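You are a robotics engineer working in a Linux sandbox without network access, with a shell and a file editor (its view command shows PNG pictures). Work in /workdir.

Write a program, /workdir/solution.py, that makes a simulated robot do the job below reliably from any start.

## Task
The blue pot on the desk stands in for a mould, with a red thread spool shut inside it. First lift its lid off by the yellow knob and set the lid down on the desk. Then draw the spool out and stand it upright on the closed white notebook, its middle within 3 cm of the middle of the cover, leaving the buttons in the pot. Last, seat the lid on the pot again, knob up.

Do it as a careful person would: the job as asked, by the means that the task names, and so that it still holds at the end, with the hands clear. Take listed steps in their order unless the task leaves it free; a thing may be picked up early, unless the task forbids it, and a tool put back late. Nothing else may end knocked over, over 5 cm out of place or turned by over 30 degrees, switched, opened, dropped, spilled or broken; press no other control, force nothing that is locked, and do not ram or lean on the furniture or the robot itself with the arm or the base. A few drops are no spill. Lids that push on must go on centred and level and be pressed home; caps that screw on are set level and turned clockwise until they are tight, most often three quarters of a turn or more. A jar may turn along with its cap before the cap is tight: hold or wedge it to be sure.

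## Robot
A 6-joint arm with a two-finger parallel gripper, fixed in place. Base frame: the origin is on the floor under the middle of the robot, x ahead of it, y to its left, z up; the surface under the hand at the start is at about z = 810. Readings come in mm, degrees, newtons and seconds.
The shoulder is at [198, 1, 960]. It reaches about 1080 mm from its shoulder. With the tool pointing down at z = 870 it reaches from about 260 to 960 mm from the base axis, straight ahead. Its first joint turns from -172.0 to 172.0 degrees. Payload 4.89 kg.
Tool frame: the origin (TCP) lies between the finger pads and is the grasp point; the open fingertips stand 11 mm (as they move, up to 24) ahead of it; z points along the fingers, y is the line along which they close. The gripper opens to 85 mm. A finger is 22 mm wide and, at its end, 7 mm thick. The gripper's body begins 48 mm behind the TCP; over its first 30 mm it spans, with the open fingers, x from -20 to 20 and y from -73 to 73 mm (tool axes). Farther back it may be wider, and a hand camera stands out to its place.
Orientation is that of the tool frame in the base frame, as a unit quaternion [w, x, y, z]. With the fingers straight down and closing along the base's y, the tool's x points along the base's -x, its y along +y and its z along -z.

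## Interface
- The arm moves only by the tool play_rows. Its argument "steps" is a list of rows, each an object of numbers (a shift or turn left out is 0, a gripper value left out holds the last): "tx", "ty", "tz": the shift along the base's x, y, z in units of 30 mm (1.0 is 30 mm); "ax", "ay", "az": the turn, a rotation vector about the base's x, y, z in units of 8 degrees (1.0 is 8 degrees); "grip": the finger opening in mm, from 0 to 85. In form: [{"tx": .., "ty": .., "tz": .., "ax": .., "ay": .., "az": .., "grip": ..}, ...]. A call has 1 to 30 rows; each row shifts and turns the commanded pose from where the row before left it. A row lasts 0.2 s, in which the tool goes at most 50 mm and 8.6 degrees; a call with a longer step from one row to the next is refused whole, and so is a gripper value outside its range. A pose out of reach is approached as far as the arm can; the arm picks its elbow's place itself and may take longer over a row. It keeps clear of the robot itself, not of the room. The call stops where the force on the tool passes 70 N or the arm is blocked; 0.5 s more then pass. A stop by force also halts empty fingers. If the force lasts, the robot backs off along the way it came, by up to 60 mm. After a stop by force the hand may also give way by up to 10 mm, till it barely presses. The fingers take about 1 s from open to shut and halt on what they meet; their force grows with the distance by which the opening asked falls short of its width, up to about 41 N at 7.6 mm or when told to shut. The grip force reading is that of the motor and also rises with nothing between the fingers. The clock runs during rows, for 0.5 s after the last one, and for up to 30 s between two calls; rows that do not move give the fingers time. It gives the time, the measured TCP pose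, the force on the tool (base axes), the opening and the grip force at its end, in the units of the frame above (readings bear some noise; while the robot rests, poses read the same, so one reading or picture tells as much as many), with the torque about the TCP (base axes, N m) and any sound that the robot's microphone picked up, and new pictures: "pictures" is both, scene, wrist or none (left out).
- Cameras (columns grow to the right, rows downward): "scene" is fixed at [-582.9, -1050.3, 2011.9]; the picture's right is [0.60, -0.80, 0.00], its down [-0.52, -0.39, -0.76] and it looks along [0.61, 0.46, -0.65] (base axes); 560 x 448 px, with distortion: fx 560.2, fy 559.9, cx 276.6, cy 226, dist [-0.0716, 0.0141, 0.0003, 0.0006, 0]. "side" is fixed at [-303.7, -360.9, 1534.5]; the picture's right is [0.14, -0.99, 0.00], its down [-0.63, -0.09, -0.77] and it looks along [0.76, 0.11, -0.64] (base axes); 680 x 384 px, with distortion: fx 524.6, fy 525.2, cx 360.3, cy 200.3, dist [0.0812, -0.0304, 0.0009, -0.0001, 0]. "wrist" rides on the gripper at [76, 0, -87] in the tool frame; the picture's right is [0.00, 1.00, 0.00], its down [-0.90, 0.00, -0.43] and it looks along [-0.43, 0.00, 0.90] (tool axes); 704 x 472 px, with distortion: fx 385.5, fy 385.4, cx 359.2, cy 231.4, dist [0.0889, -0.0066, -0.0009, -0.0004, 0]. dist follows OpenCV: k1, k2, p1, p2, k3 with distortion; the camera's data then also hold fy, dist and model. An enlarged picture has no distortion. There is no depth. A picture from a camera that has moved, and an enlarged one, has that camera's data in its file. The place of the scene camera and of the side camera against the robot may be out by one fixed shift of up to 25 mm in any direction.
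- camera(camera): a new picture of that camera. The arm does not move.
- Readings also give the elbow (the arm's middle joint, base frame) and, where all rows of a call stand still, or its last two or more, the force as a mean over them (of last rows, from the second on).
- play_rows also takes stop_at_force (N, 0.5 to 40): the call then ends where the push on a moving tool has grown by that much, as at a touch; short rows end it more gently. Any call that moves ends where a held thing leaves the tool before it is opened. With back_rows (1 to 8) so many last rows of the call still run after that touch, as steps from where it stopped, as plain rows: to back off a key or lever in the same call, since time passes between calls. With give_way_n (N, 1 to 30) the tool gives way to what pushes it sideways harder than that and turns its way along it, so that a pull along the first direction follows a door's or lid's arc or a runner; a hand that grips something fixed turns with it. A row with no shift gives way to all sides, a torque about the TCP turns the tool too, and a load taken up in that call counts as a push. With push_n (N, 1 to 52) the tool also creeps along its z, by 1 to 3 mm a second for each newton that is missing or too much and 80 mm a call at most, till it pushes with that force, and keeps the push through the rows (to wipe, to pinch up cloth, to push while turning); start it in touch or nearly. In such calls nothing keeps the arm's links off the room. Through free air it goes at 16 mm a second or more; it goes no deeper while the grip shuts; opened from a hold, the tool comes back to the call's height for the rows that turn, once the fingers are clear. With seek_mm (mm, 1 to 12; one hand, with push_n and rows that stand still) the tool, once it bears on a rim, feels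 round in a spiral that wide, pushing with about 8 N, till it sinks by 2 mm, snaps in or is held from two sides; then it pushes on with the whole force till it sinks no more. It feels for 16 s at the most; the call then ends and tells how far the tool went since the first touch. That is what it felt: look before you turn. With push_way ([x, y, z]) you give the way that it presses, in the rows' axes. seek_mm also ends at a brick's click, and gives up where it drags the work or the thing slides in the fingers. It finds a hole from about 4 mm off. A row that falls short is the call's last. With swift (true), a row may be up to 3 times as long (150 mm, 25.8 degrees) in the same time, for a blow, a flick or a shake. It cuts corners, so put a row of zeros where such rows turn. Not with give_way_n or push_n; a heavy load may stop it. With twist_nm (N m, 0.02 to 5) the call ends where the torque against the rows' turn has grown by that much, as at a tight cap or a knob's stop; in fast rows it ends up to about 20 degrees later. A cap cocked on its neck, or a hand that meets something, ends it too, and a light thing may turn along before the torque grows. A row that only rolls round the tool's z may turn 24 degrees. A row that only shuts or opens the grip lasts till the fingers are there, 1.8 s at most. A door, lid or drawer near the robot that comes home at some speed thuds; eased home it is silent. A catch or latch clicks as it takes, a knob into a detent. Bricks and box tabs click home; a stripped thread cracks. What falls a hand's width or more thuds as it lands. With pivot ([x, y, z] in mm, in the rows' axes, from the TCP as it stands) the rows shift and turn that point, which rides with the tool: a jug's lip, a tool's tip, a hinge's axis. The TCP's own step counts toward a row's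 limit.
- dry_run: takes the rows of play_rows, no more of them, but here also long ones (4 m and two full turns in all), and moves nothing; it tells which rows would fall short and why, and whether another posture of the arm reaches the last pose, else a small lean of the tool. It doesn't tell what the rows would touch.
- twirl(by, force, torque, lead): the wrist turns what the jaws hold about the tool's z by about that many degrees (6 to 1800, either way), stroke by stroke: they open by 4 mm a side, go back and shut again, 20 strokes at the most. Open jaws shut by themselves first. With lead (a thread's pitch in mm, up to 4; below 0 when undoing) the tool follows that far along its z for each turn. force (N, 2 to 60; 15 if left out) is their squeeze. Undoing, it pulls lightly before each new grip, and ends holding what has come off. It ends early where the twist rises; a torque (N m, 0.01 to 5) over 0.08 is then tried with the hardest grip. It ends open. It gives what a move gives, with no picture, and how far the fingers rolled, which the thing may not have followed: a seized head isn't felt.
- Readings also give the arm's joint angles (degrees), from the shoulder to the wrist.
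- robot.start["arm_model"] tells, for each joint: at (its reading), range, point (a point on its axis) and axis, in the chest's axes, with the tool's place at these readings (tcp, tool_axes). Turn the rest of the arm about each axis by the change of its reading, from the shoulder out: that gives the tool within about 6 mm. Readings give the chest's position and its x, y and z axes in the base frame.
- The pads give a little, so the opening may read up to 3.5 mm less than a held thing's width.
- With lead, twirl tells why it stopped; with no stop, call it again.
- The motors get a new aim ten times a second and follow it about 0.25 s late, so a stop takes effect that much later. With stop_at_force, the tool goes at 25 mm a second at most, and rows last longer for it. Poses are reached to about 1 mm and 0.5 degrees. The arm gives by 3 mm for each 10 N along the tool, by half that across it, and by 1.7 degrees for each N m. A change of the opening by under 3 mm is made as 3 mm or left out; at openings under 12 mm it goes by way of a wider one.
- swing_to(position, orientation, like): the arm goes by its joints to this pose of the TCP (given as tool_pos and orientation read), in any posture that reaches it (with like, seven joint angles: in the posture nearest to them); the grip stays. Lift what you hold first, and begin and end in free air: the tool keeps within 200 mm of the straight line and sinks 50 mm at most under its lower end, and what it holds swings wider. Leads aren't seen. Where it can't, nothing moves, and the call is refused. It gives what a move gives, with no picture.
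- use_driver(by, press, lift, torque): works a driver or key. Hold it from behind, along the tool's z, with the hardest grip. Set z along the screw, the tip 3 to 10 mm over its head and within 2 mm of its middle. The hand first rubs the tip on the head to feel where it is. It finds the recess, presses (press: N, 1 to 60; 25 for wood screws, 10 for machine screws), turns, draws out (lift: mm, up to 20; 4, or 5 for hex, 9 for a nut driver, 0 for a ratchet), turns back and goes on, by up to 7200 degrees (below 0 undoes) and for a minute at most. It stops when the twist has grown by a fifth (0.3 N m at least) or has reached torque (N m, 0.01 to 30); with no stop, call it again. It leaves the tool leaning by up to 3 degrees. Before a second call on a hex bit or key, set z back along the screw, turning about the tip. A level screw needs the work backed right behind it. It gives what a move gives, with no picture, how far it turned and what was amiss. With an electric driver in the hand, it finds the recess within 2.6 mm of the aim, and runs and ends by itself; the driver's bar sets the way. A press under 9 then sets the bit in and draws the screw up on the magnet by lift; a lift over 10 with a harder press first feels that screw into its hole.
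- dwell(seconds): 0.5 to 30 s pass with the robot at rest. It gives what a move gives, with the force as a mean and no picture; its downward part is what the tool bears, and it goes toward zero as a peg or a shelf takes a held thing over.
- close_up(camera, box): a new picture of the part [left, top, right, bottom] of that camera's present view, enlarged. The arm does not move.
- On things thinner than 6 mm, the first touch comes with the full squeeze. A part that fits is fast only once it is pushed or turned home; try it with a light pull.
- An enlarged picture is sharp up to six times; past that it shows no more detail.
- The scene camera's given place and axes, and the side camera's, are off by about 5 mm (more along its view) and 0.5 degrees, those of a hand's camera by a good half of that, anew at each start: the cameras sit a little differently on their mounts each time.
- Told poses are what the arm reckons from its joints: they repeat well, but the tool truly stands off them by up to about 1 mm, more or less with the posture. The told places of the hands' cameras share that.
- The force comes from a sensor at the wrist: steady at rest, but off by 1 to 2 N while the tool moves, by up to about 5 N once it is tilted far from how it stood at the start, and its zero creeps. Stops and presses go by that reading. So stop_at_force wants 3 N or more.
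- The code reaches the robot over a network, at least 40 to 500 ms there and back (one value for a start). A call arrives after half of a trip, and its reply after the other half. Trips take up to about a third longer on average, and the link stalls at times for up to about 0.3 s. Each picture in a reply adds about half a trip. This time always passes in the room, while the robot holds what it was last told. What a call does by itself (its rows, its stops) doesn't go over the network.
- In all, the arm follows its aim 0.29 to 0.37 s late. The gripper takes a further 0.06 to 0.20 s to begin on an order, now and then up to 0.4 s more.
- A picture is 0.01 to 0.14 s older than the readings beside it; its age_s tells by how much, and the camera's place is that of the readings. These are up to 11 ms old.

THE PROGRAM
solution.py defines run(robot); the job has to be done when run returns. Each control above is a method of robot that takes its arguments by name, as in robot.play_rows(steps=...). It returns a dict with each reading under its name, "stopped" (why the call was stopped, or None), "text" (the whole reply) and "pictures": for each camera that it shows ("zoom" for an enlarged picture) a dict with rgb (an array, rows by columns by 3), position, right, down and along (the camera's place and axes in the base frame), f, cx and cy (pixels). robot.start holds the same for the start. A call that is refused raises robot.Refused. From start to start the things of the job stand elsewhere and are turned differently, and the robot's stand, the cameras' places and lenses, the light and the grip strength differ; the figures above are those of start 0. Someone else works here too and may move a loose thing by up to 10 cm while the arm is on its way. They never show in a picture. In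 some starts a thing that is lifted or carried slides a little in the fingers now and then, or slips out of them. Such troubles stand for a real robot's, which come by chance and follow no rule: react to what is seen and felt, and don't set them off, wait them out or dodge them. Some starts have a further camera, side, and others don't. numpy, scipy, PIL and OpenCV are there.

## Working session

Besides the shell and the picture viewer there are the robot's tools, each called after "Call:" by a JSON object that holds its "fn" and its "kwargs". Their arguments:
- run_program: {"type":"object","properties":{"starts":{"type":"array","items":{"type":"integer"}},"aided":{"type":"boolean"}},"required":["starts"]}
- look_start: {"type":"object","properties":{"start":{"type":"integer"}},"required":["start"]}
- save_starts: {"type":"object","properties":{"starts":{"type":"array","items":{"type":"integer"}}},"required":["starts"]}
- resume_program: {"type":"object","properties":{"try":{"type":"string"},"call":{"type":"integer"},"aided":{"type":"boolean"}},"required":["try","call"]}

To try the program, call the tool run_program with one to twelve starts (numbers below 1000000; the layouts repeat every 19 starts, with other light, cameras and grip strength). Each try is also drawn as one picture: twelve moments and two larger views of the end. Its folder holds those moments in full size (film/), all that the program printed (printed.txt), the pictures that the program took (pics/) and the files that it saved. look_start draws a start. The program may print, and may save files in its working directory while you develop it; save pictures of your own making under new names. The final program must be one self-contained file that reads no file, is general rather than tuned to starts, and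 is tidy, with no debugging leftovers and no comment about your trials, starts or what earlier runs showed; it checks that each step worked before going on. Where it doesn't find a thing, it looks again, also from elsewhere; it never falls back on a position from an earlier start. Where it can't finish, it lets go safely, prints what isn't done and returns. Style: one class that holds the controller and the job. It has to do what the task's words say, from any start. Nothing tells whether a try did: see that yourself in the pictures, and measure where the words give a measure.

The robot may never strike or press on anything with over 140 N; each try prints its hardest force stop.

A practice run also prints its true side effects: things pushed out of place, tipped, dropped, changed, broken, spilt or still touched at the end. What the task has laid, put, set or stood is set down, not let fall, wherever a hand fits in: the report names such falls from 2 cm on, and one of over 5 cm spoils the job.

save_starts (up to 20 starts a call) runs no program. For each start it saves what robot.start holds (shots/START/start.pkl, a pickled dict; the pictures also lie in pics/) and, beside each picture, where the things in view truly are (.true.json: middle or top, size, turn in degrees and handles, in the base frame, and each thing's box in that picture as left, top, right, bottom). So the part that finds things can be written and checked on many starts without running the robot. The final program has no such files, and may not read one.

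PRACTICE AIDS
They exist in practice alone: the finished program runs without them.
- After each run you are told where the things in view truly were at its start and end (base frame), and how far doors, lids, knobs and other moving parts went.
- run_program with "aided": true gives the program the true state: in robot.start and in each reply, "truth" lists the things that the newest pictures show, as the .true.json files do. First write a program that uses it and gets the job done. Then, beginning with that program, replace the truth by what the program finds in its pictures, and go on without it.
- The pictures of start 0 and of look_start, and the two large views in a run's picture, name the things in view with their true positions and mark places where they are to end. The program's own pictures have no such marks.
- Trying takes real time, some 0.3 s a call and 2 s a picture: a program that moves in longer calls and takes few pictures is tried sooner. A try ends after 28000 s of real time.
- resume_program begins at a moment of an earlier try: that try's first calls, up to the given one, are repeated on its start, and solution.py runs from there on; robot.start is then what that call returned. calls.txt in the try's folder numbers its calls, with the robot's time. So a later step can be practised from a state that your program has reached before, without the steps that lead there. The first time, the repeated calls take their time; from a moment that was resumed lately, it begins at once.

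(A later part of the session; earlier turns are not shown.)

View /workdir/v.png

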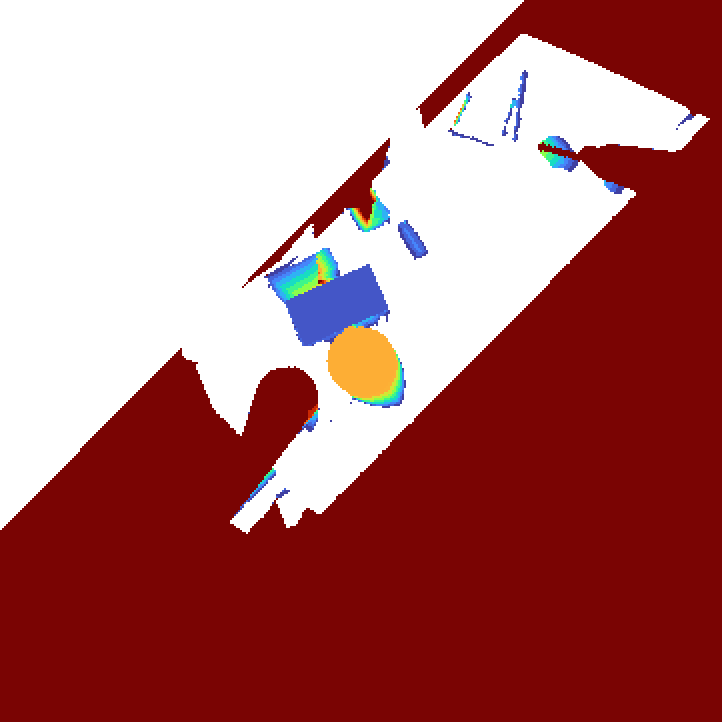

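Call:
{"fn": "run_program", "kwargs": {"starts": [2,3,4,5,6,7,8,9,12,16,17,18], "aided": true}}

```text
start 2: the program ran to its end; ended at 139 s after 70 calls; force stops 0; side effects: none; picture: runs/011_start2/film.png
truly, at the start (base frame, mm): pot lid middle [515.0, -390.0, 960.0], turned -135.0 degrees; wall desk top top [689.0, -124.0, 810.0], turned -135.0 degrees; notebook middle [467.0, -279.0, 819.0], turned -67.0 degrees; pot middle [515.0, -390.0, 875.0], turned -135.0 degrees; crumpled tissue middle [354.0, -432.0, 957.0], turned -125.0 degrees; crumpled tissue middle [385.0, -499.0, 945.0], turned -161.0 degrees; crumpled tissue middle [378.0, -457.0, 904.0], turned -131.0 degrees; desk bin middle [367.0, -463.0, 882.0], turned -127.0 degrees; crumpled tissue middle [367.0, -461.0, 847.0], turned -135.0 degrees; notebook cover middle [468.0, -282.0, 828.0], turned to -0.0 degrees (shut 0.0, open 170.0); remote plus key middle [396.0, -230.0, 829.0], slid to -0.0 (shut 0.0, open 2.0); remote minus key middle [385.0, -212.0, 829.0], slid to -0.0 (shut 0.0, open 2.0); water bottle middle [576.0, -372.0, 1491.0], turned -75.0 degrees; remote power key middle [409.0, -211.0, 829.0], slid to -0.0 (shut 0.0, open 2.0); remote control middle [402.0, -215.0, 819.0], turned -60.0 degrees
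truly, at the end (base frame, mm): pot lid middle [515.0, -390.0, 960.0], turned -133.0 degrees; wall desk top top [689.0, -124.0, 810.0], turned -135.0 degrees; thread spool middle [467.0, -280.0, 850.0], turned -169.0 degrees; notebook middle [467.0, -279.0, 819.0], turned -67.0 degrees; pot middle [515.0, -390.0, 875.0], turned -135.0 degrees; crumpled tissue middle [354.0, -432.0, 957.0], turned -125.0 degrees; crumpled tissue middle [378.0, -457.0, 904.0], turned -131.0 degrees; crumpled tissue middle [385.0, -499.0, 945.0], turned -161.0 degrees; remote plus key middle [396.0, -230.0, 829.0], slid to -0.0 (shut 0.0, open 2.0); notebook cover middle [468.0, -282.0, 828.0], turned to -0.0 degrees (shut 0.0, open 170.0); remote minus key middle [385.0, -212.0, 829.0], slid to -0.0 (shut 0.0, open 2.0); remote power key middle [409.0, -211.0, 829.0], slid to -0.0 (shut 0.0, open 2.0); remote control middle [402.0, -215.0, 819.0], turned -60.0 degrees; desk bin middle [367.0, -463.0, 882.0], turned -127.0 degrees; swab box lid middle [525.0, -80.0, 837.0], turned -147.0 degrees; swab box middle [525.0, -80.0, 822.0], turned -147.0 degrees
truly, parts that move: notebook cover turns from 0 (shut) to 170 (open) degrees: -0 at the start, -0 to -0 on the way, -0 at the end; remote plus key slides from 0 (shut) to 2 (open) mm: -0 at the start, -0 to -0 on the way, -0 at the end; remote minus key slides from 0 (shut) to 2 (open) mm: -0 at the start, -0 to -0 on the way, -0 at the end; remote power key slides from 0 (shut) to 2 (open) mm: -0 at the start, -0 to -0 on the way, -0 at the end; right desk drawer slides from 0 (shut) to 290 (open) mm: 0 at the start, 0 to 0 on the way, 0 at the end; left desk drawer slides from 0 (shut) to 290 (open) mm: 0 at the start, 0 to 0 on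 the way, 0 at the end
Done: the spool stands on the notebook and the lid is seated.

start 3: the program ran to its end; ended at 82 s after 44 calls; force stops 0; side effects: none; picture: runs/011_start3/film.png
truly, at the start (base frame, mm): pot lid middle [444.0, -390.0, 960.0], turned -135.0 degrees; wall desk top top [619.0, -124.0, 810.0], turned -135.0 degrees; notebook middle [396.0, -280.0, 819.0], turned -67.0 degrees; pot middle [444.0, -390.0, 875.0], turned -135.0 degrees; crumpled tissue middle [283.0, -433.0, 957.0], turned -125.0 degrees; crumpled tissue middle [314.0, -500.0, 945.0], turned -161.0 degrees; crumpled tissue middle [307.0, -457.0, 904.0], turned -131.0 degrees; desk bin middle [296.0, -463.0, 882.0], turned -127.0 degrees; crumpled tissue middle [296.0, -462.0, 847.0], turned -135.0 degrees
truly, at the end (base frame, mm): pot lid middle [444.0, -390.0, 960.0], turned -135.0 degrees; wall desk top top [619.0, -124.0, 810.0], turned -135.0 degrees; notebook middle [396.0, -280.0, 819.0], turned -67.0 degrees; pot middle [444.0, -390.0, 875.0], turned -135.0 degrees; crumpled tissue middle [283.0, -433.0, 957.0], turned -125.0 degrees; crumpled tissue middle [314.0, -500.0, 945.0], turned -161.0 degrees; crumpled tissue middle [307.0, -457.0, 904.0], turned -131.0 degrees; desk bin middle [296.0, -463.0, 882.0], turned -127.0 degrees; remote plus key middle [325.0, -231.0, 829.0], slid to -0.0 (shut 0.0, open 2.0); notebook cover middle [397.0, -282.0, 828.0], turned to -0.0 degrees (shut 0.0, open 170.0); remote minus key middle [314.0, -212.0, 829.0], slid to -0.0 (shut 0.0, open 2.0); remote control middle [331.0, -215.0, 819.0], turned -60.0 degrees; remote power key middle [338.0, -211.0, 829.0], slid to -0.0 (shut 0.0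, open 2.0)
truly, parts that move: remote plus key slides from 0 (shut) to 2 (open) mm: -0 at the start, -0 to -0 on the way, -0 at the end; notebook cover turns from 0 (shut) to 170 (open) degrees: -0 at the start, -0 to -0 on the way, -0 at the end; remote minus key slides from 0 (shut) to 2 (open) mm: -0 at the start, -0 to -0 on the way, -0 at the end; remote power key slides from 0 (shut) to 2 (open) mm: -0 at the start, -0 to -0 on the way, -0 at the end
find things: the pot was not found
find things: the pot was not found
find things: the pot was not found
find things: the pot was not found
Not done: finding the things, setting the lid on the desk, standing the spool on the notebook, seating the lid

start 4: the program ran to its end; ended at 139 s after 70 calls; force stops 0; side effects: none; picture: runs/011_start4/film.png
truly, at the start (base frame, mm): pot lid middle [409.0, -426.0, 960.0], turned -135.0 degrees; wall desk top top [583.0, -159.0, 810.0], turned -135.0 degrees; notebook middle [360.0, -315.0, 819.0], turned -67.0 degrees; pot middle [409.0, -426.0, 875.0], turned -135.0 degrees; crumpled tissue middle [248.0, -468.0, 957.0], turned -125.0 degrees; crumpled tissue middle [279.0, -535.0, 945.0], turned -161.0 degrees; crumpled tissue middle [272.0, -492.0, 904.0], turned -131.0 degrees; desk bin middle [261.0, -498.0, 882.0], turned -127.0 degrees; crumpled tissue middle [261.0, -497.0, 847.0], turned -135.0 degrees; remote plus key middle [290.0, -266.0, 829.0], slid to -0.0 (shut 0.0, open 2.0); remote minus key middle [279.0, -248.0, 829.0], slid to -0.0 (shut 0.0, open 2.0); notebook cover middle [361.0, -317.0, 828.0], turned to -0.0 degrees (shut 0.0, open 170.0); remote power key middle [303.0, -246.0, 829.0], slid to -0.0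 (shut 0.0, open 2.0); remote control middle [296.0, -250.0, 819.0], turned -60.0 degrees
truly, at the end (base frame, mm): pot lid middle [409.0, -425.0, 960.0], turned -136.0 degrees; wall desk top top [583.0, -159.0, 810.0], turned -135.0 degrees; thread spool middle [360.0, -315.0, 850.0], turned 170.0 degrees; notebook middle [360.0, -315.0, 819.0], turned -67.0 degrees; pot middle [409.0, -425.0, 875.0], turned -135.0 degrees; crumpled tissue middle [248.0, -468.0, 957.0], turned -125.0 degrees; crumpled tissue middle [272.0, -492.0, 904.0], turned -131.0 degrees; crumpled tissue middle [279.0, -535.0, 945.0], turned -161.0 degrees; remote plus key middle [290.0, -266.0, 829.0], slid to -0.0 (shut 0.0, open 2.0); notebook cover middle [361.0, -317.0, 828.0], turned to -0.0 degrees (shut 0.0, open 170.0); remote minus key middle [279.0, -248.0, 829.0], slid to -0.0 (shut 0.0, open 2.0); remote power key middle [303.0, -246.0, 829.0], slid to -0.0 (shut 0.0, open 2.0); desk bin middle [261.0, -498.0, 882.0], turned -127.0 degrees; remote control middle [296.0, -250.0, 819.0], turned -60.0 degrees; swab box lid middle [419.0, -115.0, 837.0], turned -147.0 degrees; right desk drawer middle [325.0, -302.0, 707.0], slid to 0.0 (shut 0.0, open 290.0)
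truly, parts that move: remote plus key slides from 0 (shut) to 2 (open) mm: -0 at the start, -0 to -0 on the way, -0 at the end; remote minus key slides from 0 (shut) to 2 (open) mm: -0 at the start, -0 to -0 on the way, -0 at the end; notebook cover turns from 0 (shut) to 170 (open) degrees: -0 at the start, -0 to -0 on the way, -0 at the end; remote power key slides from 0 (shut) to 2 (open) mm: -0 at the start, -0 to -0 on the way, -0 at the end; right desk drawer slides from 0 (shut) to 290 (open) mm: 0 at the start, 0 to 0 on the way, 0 at the end; left desk drawer slides from 0 (shut) to 290 (open) mm: 0 at the start, 0 to 0 on the way, 0 at the end
Done: the spool stands on the notebook and the lid is seated.

start 5: the program ran to its end; ended at 154 s after 70 calls; force stops 0; side effects: none; picture: runs/011_start5/film.png
truly, at the start (base frame, mm): pot lid middle [515.0, -390.0, 960.0], turned -135.0 degrees; wall desk top top [689.0, -124.0, 810.0], turned -135.0 degrees; notebook middle [467.0, -279.0, 819.0], turned -67.0 degrees; pot middle [515.0, -390.0, 875.0], turned -135.0 degrees; crumpled tissue middle [354.0, -432.0, 957.0], turned -125.0 degrees; crumpled tissue middle [385.0, -499.0, 945.0], turned -161.0 degrees; crumpled tissue middle [378.0, -457.0, 904.0], turned -131.0 degrees; desk bin middle [367.0, -463.0, 882.0], turned -127.0 degrees
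truly, at the end (base frame, mm): pot lid middle [514.0, -389.0, 960.0], turned -135.0 degrees; wall desk top top [689.0, -124.0, 810.0], turned -135.0 degrees; thread spool middle [467.0, -279.0, 850.0], turned 175.0 degrees; notebook middle [467.0, -279.0, 819.0], turned -67.0 degrees; pot middle [515.0, -389.0, 875.0], turned -135.0 degrees; crumpled tissue middle [354.0, -432.0, 957.0], turned -125.0 degrees; crumpled tissue middle [378.0, -457.0, 904.0], turned -131.0 degrees; crumpled tissue middle [385.0, -499.0, 945.0], turned -161.0 degrees; remote plus key middle [396.0, -230.0, 829.0], slid to -0.0 (shut 0.0, open 2.0); notebook cover middle [468.0, -282.0, 828.0], turned to -0.0 degrees (shut 0.0, open 170.0); remote minus key middle [385.0, -212.0, 829.0], slid to -0.0 (shut 0.0, open 2.0); remote power key middle [409.0, -211.0, 829.0], slid to -0.0 (shut 0.0, open 2.0); desk bin middle [367.0, -463.0, 882.0], turned -127.0 degrees; remote control middle [402.0, -215.0, 819.0], turned -60.0 degrees; swab box lid middle [525.0, -80.0, 837.0], turned -147.0 degrees; right desk drawer middle [431.0, -266.0, 707.0], slid to 0.0 (shut 0.0, open 290.0)
truly, parts that move: remote plus key slides from 0 (shut) to 2 (open) mm: -0 at the start, -0 to -0 on the way, -0 at the end; remote minus key slides from 0 (shut) to 2 (open) mm: -0 at the start, -0 to -0 on the way, -0 at the end; remote power key slides from 0 (shut) to 2 (open) mm: -0 at the start, -0 to -0 on the way, -0 at the end; notebook cover turns from 0 (shut) to 170 (open) degrees: -0 at the start, -0 to -0 on the way, -0 at the end; right desk drawer slides from 0 (shut) to 290 (open) mm: 0 at the start, 0 to 0 on the way, 0 at the end; left desk drawer slides from 0 (shut) to 290 (open) mm: 0 at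 the start, 0 to 0 on the way, 0 at the end
Done: the spool stands on the notebook and the lid is seated.

start 6: the program ran to its end; ended at 443 s after 168 calls; force stops 0; side effects: none; picture: runs/011_start6/film.png
truly, at the start (base frame, mm): pot lid middle [444.0, -390.0, 960.0], turned -135.0 degrees; wall desk top top [619.0, -124.0, 810.0], turned -135.0 degrees; notebook middle [396.0, -279.0, 819.0], turned -67.0 degrees; pot middle [444.0, -390.0, 875.0], turned -135.0 degrees; crumpled tissue middle [284.0, -432.0, 957.0], turned -125.0 degrees; crumpled tissue middle [314.0, -499.0, 945.0], turned -161.0 degrees; crumpled tissue middle [307.0, -457.0, 904.0], turned -131.0 degrees; water bottle middle [505.0, -372.0, 1491.0], turned -75.0 degrees; desk bin middle [296.0, -463.0, 882.0], turned -127.0 degrees; notebook cover middle [397.0, -282.0, 828.0], turned to -0.0 degrees (shut 0.0, open 170.0); remote plus key middle [325.0, -230.0, 829.0], slid to -0.0 (shut 0.0, open 2.0); remote power key middle [338.0, -211.0, 829.0], slid to -0.0 (shut 0.0, open 2.0); remote minus key middle [314.0, -212.0, 829.0], slid to -0.0 (shut 0.0, open 2.0); remote control middle [331.0, -215.0, 819.0], turned -60.0 degrees; crumpled tissue middle [297.0, -461.0, 847.0], turned -135.0 degrees; swab box lid middle [455.0, -80.0, 837.0], turned -147.0 degrees
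truly, at the end (base frame, mm): pot lid middle [443.0, -391.0, 960.0], turned -134.0 degrees; wall desk top top [619.0, -124.0, 810.0], turned -135.0 degrees; thread spool middle [365.0, -298.0, 850.0], turned 57.0 degrees; notebook middle [364.0, -298.0, 819.0], turned -67.0 degrees; pot middle [444.0, -390.0, 875.0], turned -135.0 degrees; crumpled tissue middle [284.0, -432.0, 957.0], turned -125.0 degrees; crumpled tissue middle [307.0, -457.0, 904.0], turned -131.0 degrees; crumpled tissue middle [314.0, -499.0, 945.0], turned -161.0 degrees; desk bin middle [296.0, -463.0, 882.0], turned -127.0 degrees; notebook cover middle [365.0, -301.0, 828.0], turned to -0.0 degrees (shut 0.0, open 170.0); remote plus key middle [325.0, -230.0, 829.0], slid to -0.0 (shut 0.0, open 2.0); remote minus key middle [314.0, -212.0, 829.0], slid to -0.0 (shut 0.0, open 2.0); crumpled tissue middle [297.0, -461.0, 847.0], turned -135.0 degrees; remote power key middle [338.0, -211.0, 829.0], slid to -0.0 (shut 0.0, open 2.0); remote control middle [331.0, -215.0, 819.0], turned -60.0 degrees; right desk drawer middle [360.0, -266.0, 707.0], slid to 0.0 (shut 0.0, open 290.0)
truly, parts that move: notebook cover turns from 0 (shut) to 170 (open) degrees: -0 at the start, -0 to -0 on the way, -0 at the end; remote plus key slides from 0 (shut) to 2 (open) mm: -0 at the start, -0 to -0 on the way, -0 at the end; remote power key slides from 0 (shut) to 2 (open) mm: -0 at the start, -0 to -0 on the way, -0 at the end; remote minus key slides from 0 (shut) to 2 (open) mm: -0 at the start, -0 to -0 on the way, -0 at the end; right desk drawer slides from 0 (shut) to 290 (open) mm: 0 at the start, 0 to 0 on the way, 0 at the end; left desk drawer slides from 0 (shut) to 290 (open) mm: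 0 at the start, 0 to 0 on the way, 0 at the end
stand spool: a move ended early (stopped in row 4: the held thing left the tool; the commanded pose is now the measured one)
stand spool: the spool could not be stood up
Done: the spool stands on the notebook and the lid is seated.

start 7: the program ran to its end; ended at 160 s after 70 calls; force stops 0; side effects: none; picture: runs/011_start7/film.png
truly, at the start (base frame, mm): pot lid middle [409.0, -426.0, 960.0], turned -135.0 degrees; wall desk top top [583.0, -159.0, 810.0], turned -135.0 degrees; notebook middle [360.0, -315.0, 819.0], turned -67.0 degrees; pot middle [409.0, -426.0, 875.0], turned -135.0 degrees; crumpled tissue middle [248.0, -468.0, 957.0], turned -125.0 degrees; remote plus key middle [290.0, -266.0, 829.0], slid to -0.0 (shut 0.0, open 2.0); notebook cover middle [361.0, -317.0, 828.0], turned to -0.0 degrees (shut 0.0, open 170.0); remote power key middle [303.0, -246.0, 829.0], slid to -0.0 (shut 0.0, open 2.0); crumpled tissue middle [272.0, -492.0, 904.0], turned -131.0 degrees; crumpled tissue middle [279.0, -535.0, 945.0], turned -161.0 degrees; remote minus key middle [279.0, -248.0, 829.0], slid to -0.0 (shut 0.0, open 2.0); remote control middle [296.0, -250.0, 819.0], turned -60.0 degrees; desk bin middle [261.0, -498.0, 882.0], turned -127.0 degrees; crumpled tissue middle [261.0, -497.0, 847.0], turned -135.0 degrees; swab box lid middle [419.0, -115.0, 837.0], turned -147.0 degrees; swab box middle [419.0, -115.0, 822.0], turned -147.0 degrees
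truly, at the end (base frame, mm): pot lid middle [409.0, -426.0, 960.0], turned -138.0 degrees; wall desk top top [583.0, -159.0, 810.0], turned -135.0 degrees; thread spool middle [361.0, -317.0, 850.0], turned 168.0 degrees; notebook middle [360.0, -315.0, 819.0], turned -67.0 degrees; pot middle [409.0, -426.0, 875.0], turned -135.0 degrees; crumpled tissue middle [248.0, -468.0, 957.0], turned -125.0 degrees; crumpled tissue middle [272.0, -492.0, 904.0], turned -131.0 degrees; crumpled tissue middle [279.0, -535.0, 945.0], turned -161.0 degrees; remote plus key middle [290.0, -266.0, 829.0], slid to -0.0 (shut 0.0, open 2.0); notebook cover middle [361.0, -317.0, 828.0], turned to -0.0 degrees (shut 0.0, open 170.0); remote minus key middle [279.0, -248.0, 829.0], slid to -0.0 (shut 0.0, open 2.0); remote power key middle [303.0, -246.0, 829.0], slid to -0.0 (shut 0.0, open 2.0); desk bin middle [261.0, -498.0, 882.0], turned -127.0 degrees; remote control middle [296.0, -250.0, 819.0], turned -60.0 degrees; swab box lid middle [419.0, -115.0, 837.0], turned -147.0 degrees; right desk drawer middle [325.0, -302.0, 707.0], slid to 0.0 (shut 0.0, open 290.0)
truly, parts that move: remote plus key slides from 0 (shut) to 2 (open) mm: -0 at the start, -0 to -0 on the way, -0 at the end; notebook cover turns from 0 (shut) to 170 (open) degrees: -0 at the start, -0 to -0 on the way, -0 at the end; remote power key slides from 0 (shut) to 2 (open) mm: -0 at the start, -0 to -0 on the way, -0 at the end; remote minus key slides from 0 (shut) to 2 (open) mm: -0 at the start, -0 to -0 on the way, -0 at the end; right desk drawer slides from 0 (shut) to 290 (open) mm: 0 at the start, 0 to 0 on the way, 0 at the end; light switch turns from -5 (shut) to 5 (open) degrees: 5 at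 the start, 5 to 5 on the way, 5 at the end; left desk drawer slides from 0 (shut) to 290 (open) mm: 0 at the start, 0 to 0 on the way, 0 at the end
Done: the spool stands on the notebook and the lid is seated.

start 8: the program ran to its end; ended at 163 s after 70 calls; force stops 0; side effects: none; picture: runs/011_start8/film.png
truly, at the start (base frame, mm): pot lid middle [515.0, -390.0, 960.0], turned -135.0 degrees; wall desk top top [689.0, -124.0, 810.0], turned -135.0 degrees; notebook middle [467.0, -279.0, 819.0], turned -67.0 degrees; pot middle [515.0, -390.0, 875.0], turned -135.0 degrees; crumpled tissue middle [354.0, -432.0, 957.0], turned -125.0 degrees; crumpled tissue middle [385.0, -499.0, 945.0], turned -161.0 degrees; crumpled tissue middle [378.0, -457.0, 904.0], turned -131.0 degrees; desk bin middle [367.0, -463.0, 882.0], turned -127.0 degrees; crumpled tissue middle [367.0, -461.0, 847.0], turned -135.0 degrees; remote plus key middle [396.0, -230.0, 829.0], slid to -0.0 (shut 0.0, open 2.0); remote minus key middle [385.0, -212.0, 829.0], slid to -0.0 (shut 0.0, open 2.0); remote power key middle [409.0, -211.0, 829.0], slid to -0.0 (shut 0.0, open 2.0); remote control middle [402.0, -215.0, 819.0], turned -60.0 degrees; notebook cover middle [468.0, -282.0, 828.0], turned to -0.0 degrees (shut 0.0, open 170.0); swab box lid middle [525.0, -80.0, 837.0], turned -147.0 degrees; swab box middle [525.0, -80.0, 822.0], turned -147.0 degrees
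truly, at the end (base frame, mm): pot lid middle [516.0, -390.0, 960.0], turned -135.0 degrees; wall desk top top [689.0, -124.0, 810.0], turned -135.0 degrees; thread spool middle [466.0, -280.0, 850.0], turned -168.0 degrees; notebook middle [467.0, -279.0, 819.0], turned -67.0 degrees; pot middle [515.0, -390.0, 875.0], turned -135.0 degrees; crumpled tissue middle [354.0, -432.0, 957.0], turned -125.0 degrees; crumpled tissue middle [378.0, -457.0, 904.0], turned -131.0 degrees; crumpled tissue middle [385.0, -499.0, 945.0], turned -161.0 degrees; remote plus key middle [396.0, -230.0, 829.0], slid to -0.0 (shut 0.0, open 2.0); notebook cover middle [468.0, -282.0, 828.0], turned to -0.0 degrees (shut 0.0, open 170.0); remote minus key middle [385.0, -212.0, 829.0], slid to -0.0 (shut 0.0, open 2.0); remote power key middle [409.0, -211.0, 829.0], slid to -0.0 (shut 0.0, open 2.0); desk bin middle [367.0, -463.0, 882.0], turned -127.0 degrees; remote control middle [402.0, -215.0, 819.0], turned -60.0 degrees; crumpled tissue middle [367.0, -461.0, 847.0], turned -135.0 degrees; swab box lid middle [525.0, -80.0, 837.0], turned -147.0 degrees
truly, parts that move: remote plus key slides from 0 (shut) to 2 (open) mm: -0 at the start, -0 to -0 on the way, -0 at the end; remote minus key slides from 0 (shut) to 2 (open) mm: -0 at the start, -0 to -0 on the way, -0 at the end; remote power key slides from 0 (shut) to 2 (open) mm: -0 at the start, -0 to -0 on the way, -0 at the end; notebook cover turns from 0 (shut) to 170 (open) degrees: -0 at the start, -0 to -0 on the way, -0 at the end
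Done: the spool stands on the notebook and the lid is seated.

start 9: the program ran to its end; ended at 173 s after 70 calls; force stops 0; side effects: none; picture: runs/011_start9/film.png
truly, at the start (base frame, mm): pot lid middle [444.0, -390.0, 960.0], turned -135.0 degrees; wall desk top top [619.0, -124.0, 810.0], turned -135.0 degrees; notebook middle [396.0, -279.0, 819.0], turned -67.0 degrees; pot middle [444.0, -390.0, 875.0], turned -135.0 degrees; crumpled tissue middle [284.0, -432.0, 957.0], turned -125.0 degrees; crumpled tissue middle [314.0, -499.0, 945.0], turned -161.0 degrees; crumpled tissue middle [307.0, -457.0, 904.0], turned -131.0 degrees; desk bin middle [296.0, -463.0, 882.0], turned -127.0 degrees; remote plus key middle [325.0, -230.0, 829.0], slid to -0.0 (shut 0.0, open 2.0); remote minus key middle [314.0, -212.0, 829.0], slid to -0.0 (shut 0.0, open 2.0); notebook cover middle [397.0, -282.0, 828.0], turned to -0.0 degrees (shut 0.0, open 170.0); remote power key middle [338.0, -211.0, 829.0], slid to -0.0 (shut 0.0, open 2.0); crumpled tissue middle [297.0, -461.0, 847.0], turned -135.0 degrees; remote control middle [331.0, -215.0, 819.0], turned -60.0 degrees; water bottle middle [505.0, -372.0, 1491.0], turned -75.0 degrees; swab box lid middle [455.0, -80.0, 837.0], turned -147.0 degrees
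truly, at the end (base frame, mm): pot lid middle [444.0, -390.0, 960.0], turned -135.0 degrees; wall desk top top [619.0, -124.0, 810.0], turned -135.0 degrees; thread spool middle [395.0, -281.0, 850.0], turned 168.0 degrees; notebook middle [396.0, -279.0, 819.0], turned -67.0 degrees; pot middle [444.0, -390.0, 875.0], turned -135.0 degrees; crumpled tissue middle [284.0, -432.0, 957.0], turned -125.0 degrees; crumpled tissue middle [307.0, -457.0, 904.0], turned -131.0 degrees; crumpled tissue middle [314.0, -499.0, 945.0], turned -161.0 degrees; remote plus key middle [325.0, -230.0, 829.0], slid to -0.0 (shut 0.0, open 2.0); notebook cover middle [397.0, -282.0, 828.0], turned to -0.0 degrees (shut 0.0, open 170.0); remote minus key middle [314.0, -212.0, 829.0], slid to -0.0 (shut 0.0, open 2.0); remote power key middle [338.0, -211.0, 829.0], slid to -0.0 (shut 0.0, open 2.0); desk bin middle [296.0, -463.0, 882.0], turned -127.0 degrees; remote control middle [331.0, -215.0, 819.0], turned -60.0 degrees; crumpled tissue middle [297.0, -461.0, 847.0], turned -135.0 degrees; swab box lid middle [455.0, -80.0, 837.0], turned -147.0 degrees
truly, parts that move: remote plus key slides from 0 (shut) to 2 (open) mm: -0 at the start, -0 to -0 on the way, -0 at the end; remote minus key slides from 0 (shut) to 2 (open) mm: -0 at the start, -0 to -0 on the way, -0 at the end; notebook cover turns from 0 (shut) to 170 (open) degrees: -0 at the start, -0 to -0 on the way, -0 at the end; remote power key slides from 0 (shut) to 2 (open) mm: -0 at the start, -0 to -0 on the way, -0 at the end; right desk drawer slides from 0 (shut) to 290 (open) mm: 0 at the start, 0 to 0 on the way, 0 at the end; light switch turns from -5 (shut) to 5 (open) degrees: 5 at the start, 5 to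 5 on the way, 5 at the end; left desk drawer slides from 0 (shut) to 290 (open) mm: 0 at the start, 0 to 0 on the way, 0 at the end
Done: the spool stands on the notebook and the lid is seated.

start 12: the program ran to its end; ended at 149 s after 70 calls; force stops 0; side effects: none; picture: runs/011_start12/film.png
truly, at the start (base frame, mm): pot lid middle [444.0, -390.0, 960.0], turned -135.0 degrees; wall desk top top [619.0, -124.0, 810.0], turned -135.0 degrees; notebook middle [396.0, -279.0, 819.0], turned -67.0 degrees; pot middle [444.0, -390.0, 875.0], turned -135.0 degrees; swab box lid middle [455.0, -80.0, 837.0], turned -147.0 degrees; lip balm middle [546.0, -144.0, 817.0], turned -147.0 degrees; swab box middle [455.0, -80.0, 822.0], turned -147.0 degrees; light switch middle [925.0, -122.0, 1193.0], turned to 5.0 degrees (shut -5.0, open 5.0); mid-length used cotton swab middle [667.0, 55.0, 812.0], turned -19.0 degrees; remote power key middle [338.0, -211.0, 829.0], slid to -0.0 (shut 0.0, open 2.0); notebook cover middle [397.0, -282.0, 828.0], turned to -0.0 degrees (shut 0.0, open 170.0); short used cotton swab middle [645.0, 112.0, 812.0], turned -116.0 degrees; remote plus key middle [325.0, -230.0, 829.0], slid to -0.0 (shut 0.0, open 2.0); remote minus key middle [314.0, -212.0, 829.0], slid to -0.0 (shut 0.0, open 2.0); remote control middle [331.0, -215.0, 819.0], turned -60.0 degrees
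truly, at the end (base frame, mm): pot lid middle [443.0, -389.0, 960.0], turned -135.0 degrees; wall desk top top [619.0, -124.0, 810.0], turned -135.0 degrees; thread spool middle [394.0, -279.0, 850.0], turned 152.0 degrees; notebook middle [396.0, -279.0, 819.0], turned -67.0 degrees; pot middle [444.0, -389.0, 875.0], turned -135.0 degrees; crumpled tissue middle [284.0, -432.0, 957.0], turned -125.0 degrees; crumpled tissue middle [307.0, -457.0, 904.0], turned -131.0 degrees; crumpled tissue middle [314.0, -499.0, 945.0], turned -161.0 degrees; remote plus key middle [325.0, -230.0, 829.0], slid to -0.0 (shut 0.0, open 2.0); notebook cover middle [397.0, -282.0, 828.0], turned to -0.0 degrees (shut 0.0, open 170.0); remote minus key middle [314.0, -212.0, 829.0], slid to -0.0 (shut 0.0, open 2.0); remote power key middle [338.0, -211.0, 829.0], slid to -0.0 (shut 0.0, open 2.0); remote control middle [331.0, -215.0, 819.0], turned -60.0 degrees; desk bin middle [296.0, -463.0, 882.0], turned -127.0 degrees; crumpled tissue middle [297.0, -461.0, 847.0], turned -135.0 degrees; swab box lid middle [455.0, -80.0, 837.0], turned -147.0 degrees
truly, parts that move: light switch turns from -5 (shut) to 5 (open) degrees: 5 at the start, 5 to 5 on the way, 5 at the end; remote power key slides from 0 (shut) to 2 (open) mm: -0 at the start, -0 to -0 on the way, -0 at the end; notebook cover turns from 0 (shut) to 170 (open) degrees: -0 at the start, -0 to -0 on the way, -0 at the end; remote plus key slides from 0 (shut) to 2 (open) mm: -0 at the start, -0 to -0 on the way, -0 at the end; remote minus key slides from 0 (shut) to 2 (open) mm: -0 at the start, -0 to -0 on the way, -0 at the end; right desk drawer slides from 0 (shut) to 290 (open) mm: 0 at the start, 0 to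 0 on the way, 0 at the end; left desk drawer slides from 0 (shut) to 290 (open) mm: 0 at the start, 0 to 0 on the way, 0 at the end
Done: the spool stands on the notebook and the lid is seated.

start 16: the program ran to its end; ended at 144 s after 70 calls; force stops 0; side effects: none; picture: runs/011_start16/film.png
truly, at the start (base frame, mm): pot lid middle [515.0, -390.0, 960.0], turned -135.0 degrees; wall desk top top [689.0, -124.0, 810.0], turned -135.0 degrees; notebook middle [467.0, -279.0, 819.0], turned -67.0 degrees; pot middle [515.0, -390.0, 875.0], turned -135.0 degrees; swab box lid middle [525.0, -80.0, 837.0], turned -147.0 degrees; swab box middle [525.0, -80.0, 822.0], turned -147.0 degrees; lip balm middle [617.0, -144.0, 817.0], turned -147.0 degrees; remote power key middle [409.0, -211.0, 829.0], slid to -0.0 (shut 0.0, open 2.0); remote minus key middle [385.0, -212.0, 829.0], slid to -0.0 (shut 0.0, open 2.0); short used cotton swab middle [716.0, 112.0, 812.0], turned -116.0 degrees; remote control middle [402.0, -215.0, 819.0], turned -60.0 degrees; remote plus key middle [396.0, -230.0, 829.0], slid to -0.0 (shut 0.0, open 2.0); mid-length used cotton swab middle [738.0, 55.0, 812.0], turned -19.0 degrees
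truly, at the end (base frame, mm): pot lid middle [513.0, -392.0, 960.0], turned -139.0 degrees; wall desk top top [689.0, -124.0, 810.0], turned -135.0 degrees; thread spool middle [467.0, -281.0, 850.0], turned 169.0 degrees; notebook middle [467.0, -279.0, 819.0], turned -67.0 degrees; pot middle [515.0, -390.0, 875.0], turned -135.0 degrees; crumpled tissue middle [354.0, -432.0, 957.0], turned -125.0 degrees; crumpled tissue middle [378.0, -457.0, 904.0], turned -131.0 degrees; crumpled tissue middle [385.0, -499.0, 945.0], turned -161.0 degrees; remote plus key middle [396.0, -230.0, 829.0], slid to -0.0 (shut 0.0, open 2.0); notebook cover middle [468.0, -282.0, 828.0], turned to -0.0 degrees (shut 0.0, open 170.0); remote minus key middle [385.0, -212.0, 829.0], slid to -0.0 (shut 0.0, open 2.0); remote power key middle [409.0, -211.0, 829.0], slid to -0.0 (shut 0.0, open 2.0); desk bin middle [367.0, -463.0, 882.0], turned -127.0 degrees; remote control middle [402.0, -215.0, 819.0], turned -60.0 degrees; swab box lid middle [525.0, -80.0, 837.0], turned -147.0 degrees; right desk drawer middle [431.0, -266.0, 707.0], slid to 0.0 (shut 0.0, open 290.0)
truly, parts that move: remote power key slides from 0 (shut) to 2 (open) mm: -0 at the start, -0 to -0 on the way, -0 at the end; remote minus key slides from 0 (shut) to 2 (open) mm: -0 at the start, -0 to -0 on the way, -0 at the end; remote plus key slides from 0 (shut) to 2 (open) mm: -0 at the start, -0 to -0 on the way, -0 at the end; notebook cover turns from 0 (shut) to 170 (open) degrees: -0 at the start, -0 to -0 on the way, -0 at the end; right desk drawer slides from 0 (shut) to 290 (open) mm: 0 at the start, 0 to 0 on the way, 0 at the end; left desk drawer slides from 0 (shut) to 290 (open) mm: 0 at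 the start, 0 to 0 on the way, 0 at the end
Done: the spool stands on the notebook and the lid is seated.

start 17: the program ran to its end; ended at 149 s after 71 calls; force stops 0; side effects: none; picture: runs/011_start17/film.png
truly, at the start (base frame, mm): pot lid middle [412.0, 740.0, 960.0], turned 0.0 degrees; wall desk top top [100.0, 675.0, 810.0], turned 0.0 degrees; notebook middle [368.0, 628.0, 819.0], turned 68.0 degrees; pot middle [412.0, 740.0, 875.0], turned 0.0 degrees; swab box lid middle [185.0, 528.0, 837.0], turned -12.0 degrees; swab box middle [185.0, 528.0, 822.0], turned -12.0 degrees; short used cotton swab middle [-85.0, 527.0, 812.0], turned 19.0 degrees; mid-length used cotton swab middle [-60.0, 583.0, 812.0], turned 116.0 degrees; lip balm middle [166.0, 638.0, 817.0], turned -12.0 degrees; short used cotton swab middle [-141.0, 603.0, 812.0], turned 28.0 degrees
truly, at the end (base frame, mm): pot lid middle [411.0, 739.0, 960.0], turned 0.0 degrees; wall desk top top [100.0, 675.0, 810.0], turned 0.0 degrees; thread spool middle [368.0, 629.0, 850.0], turned -10.0 degrees; notebook middle [368.0, 628.0, 819.0], turned 68.0 degrees; pot middle [412.0, 740.0, 875.0], turned 0.0 degrees; crumpled tissue middle [555.0, 656.0, 957.0], turned 10.0 degrees; crumpled tissue middle [556.0, 690.0, 904.0], turned 4.0 degrees; crumpled tissue middle [581.0, 725.0, 945.0], turned -26.0 degrees; remote plus key middle [383.0, 543.0, 829.0], slid to -0.0 (shut 0.0, open 2.0); notebook cover middle [369.0, 630.0, 828.0], turned to -0.0 degrees (shut 0.0, open 170.0); remote minus key middle [378.0, 522.0, 829.0], slid to -0.0 (shut 0.0, open 2.0); remote power key middle [360.0, 538.0, 829.0], slid to -0.0 (shut 0.0, open 2.0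); desk bin middle [568.0, 687.0, 882.0], turned 8.0 degrees; remote control middle [368.0, 536.0, 819.0], turned 75.0 degrees; crumpled tissue middle [567.0, 686.0, 847.0], turned 0.0 degrees; swab box lid middle [185.0, 528.0, 837.0], turned -12.0 degrees
truly, parts that move: remote power key slides from 0 (shut) to 2 (open) mm: -0 at the start, -0 to -0 on the way, -0 at the end; remote minus key slides from 0 (shut) to 2 (open) mm: -0 at the start, -0 to -0 on the way, -0 at the end; left desk drawer slides from 0 (shut) to 290 (open) mm: 0 at the start, 0 to 0 on the way, 0 at the end; notebook cover turns from 0 (shut) to 170 (open) degrees: -0 at the start, -0 to -0 on the way, -0 at the end; remote plus key slides from 0 (shut) to 2 (open) mm: -0 at the start, -0 to -0 on the way, -0 at the end; right desk drawer slides from 0 (shut) to 290 (open) mm: 0 at the start, 0 to 0 on the way, 0 at the end
Done: the spool stands on the notebook and the lid is seated.

start 18: the program ran to its end; ended at 156 s after 70 calls; force stops 0; side effects: none; picture: runs/011_start18/film.png
truly, at the start (base frame, mm): pot lid middle [444.0, -390.0, 960.0], turned -135.0 degrees; wall desk top top [619.0, -124.0, 810.0], turned -135.0 degrees; notebook middle [396.0, -279.0, 819.0], turned -67.0 degrees; pot middle [444.0, -390.0, 875.0], turned -135.0 degrees; swab box lid middle [455.0, -80.0, 837.0], turned -147.0 degrees; lip balm middle [546.0, -144.0, 817.0], turned -147.0 degrees; swab box middle [455.0, -80.0, 822.0], turned -147.0 degrees; remote power key middle [338.0, -211.0, 829.0], slid to -0.0 (shut 0.0, open 2.0); notebook cover middle [397.0, -282.0, 828.0], turned to -0.0 degrees (shut 0.0, open 170.0); remote plus key middle [325.0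, -230.0, 829.0], slid to -0.0 (shut 0.0, open 2.0); remote minus key middle [314.0, -212.0, 829.0], slid to -0.0 (shut 0.0, open 2.0); remote control middle [331.0, -215.0, 819.0], turned -60.0 degrees; water bottle middle [505.0, -372.0, 1491.0], turned -75.0 degrees; crumpled tissue middle [284.0, -432.0, 957.0], turned -125.0 degrees; mid-length used cotton swab middle [667.0, 55.0, 812.0], turned -19.0 degrees; crumpled tissue middle [307.0, -457.0, 904.0], turned -131.0 degrees
truly, at the end (base frame, mm): pot lid middle [444.0, -390.0, 960.0], turned -136.0 degrees; wall desk top top [619.0, -124.0, 810.0], turned -135.0 degrees; thread spool middle [397.0, -279.0, 850.0], turned 153.0 degrees; notebook middle [396.0, -279.0, 819.0], turned -67.0 degrees; pot middle [444.0, -390.0, 875.0], turned -135.0 degrees; crumpled tissue middle [284.0, -432.0, 957.0], turned -125.0 degrees; crumpled tissue middle [307.0, -457.0, 904.0], turned -131.0 degrees; crumpled tissue middle [314.0, -499.0, 945.0], turned -161.0 degrees; remote plus key middle [325.0, -230.0, 829.0], slid to -0.0 (shut 0.0, open 2.0); notebook cover middle [397.0, -282.0, 828.0], turned to -0.0 degrees (shut 0.0, open 170.0); remote minus key middle [314.0, -212.0, 829.0], slid to -0.0 (shut 0.0, open 2.0); remote power key middle [338.0, -211.0, 829.0], slid to -0.0 (shut 0.0, open 2.0); desk bin middle [296.0, -463.0, 882.0], turned -127.0 degrees; remote control middle [331.0, -215.0, 819.0], turned -60.0 degrees; crumpled tissue middle [297.0, -461.0, 847.0], turned -135.0 degrees; swab box lid middle [455.0, -80.0, 837.0], turned -147.0 degrees
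truly, parts that move: remote power key slides from 0 (shut) to 2 (open) mm: -0 at the start, -0 to -0 on the way, -0 at the end; notebook cover turns from 0 (shut) to 170 (open) degrees: -0 at the start, -0 to -0 on the way, -0 at the end; remote plus key slides from 0 (shut) to 2 (open) mm: -0 at the start, -0 to -0 on the way, -0 at the end; remote minus key slides from 0 (shut) to 2 (open) mm: -0 at the start, -0 to -0 on the way, -0 at the end
Done: the spool stands on the notebook and the lid is seated.
```

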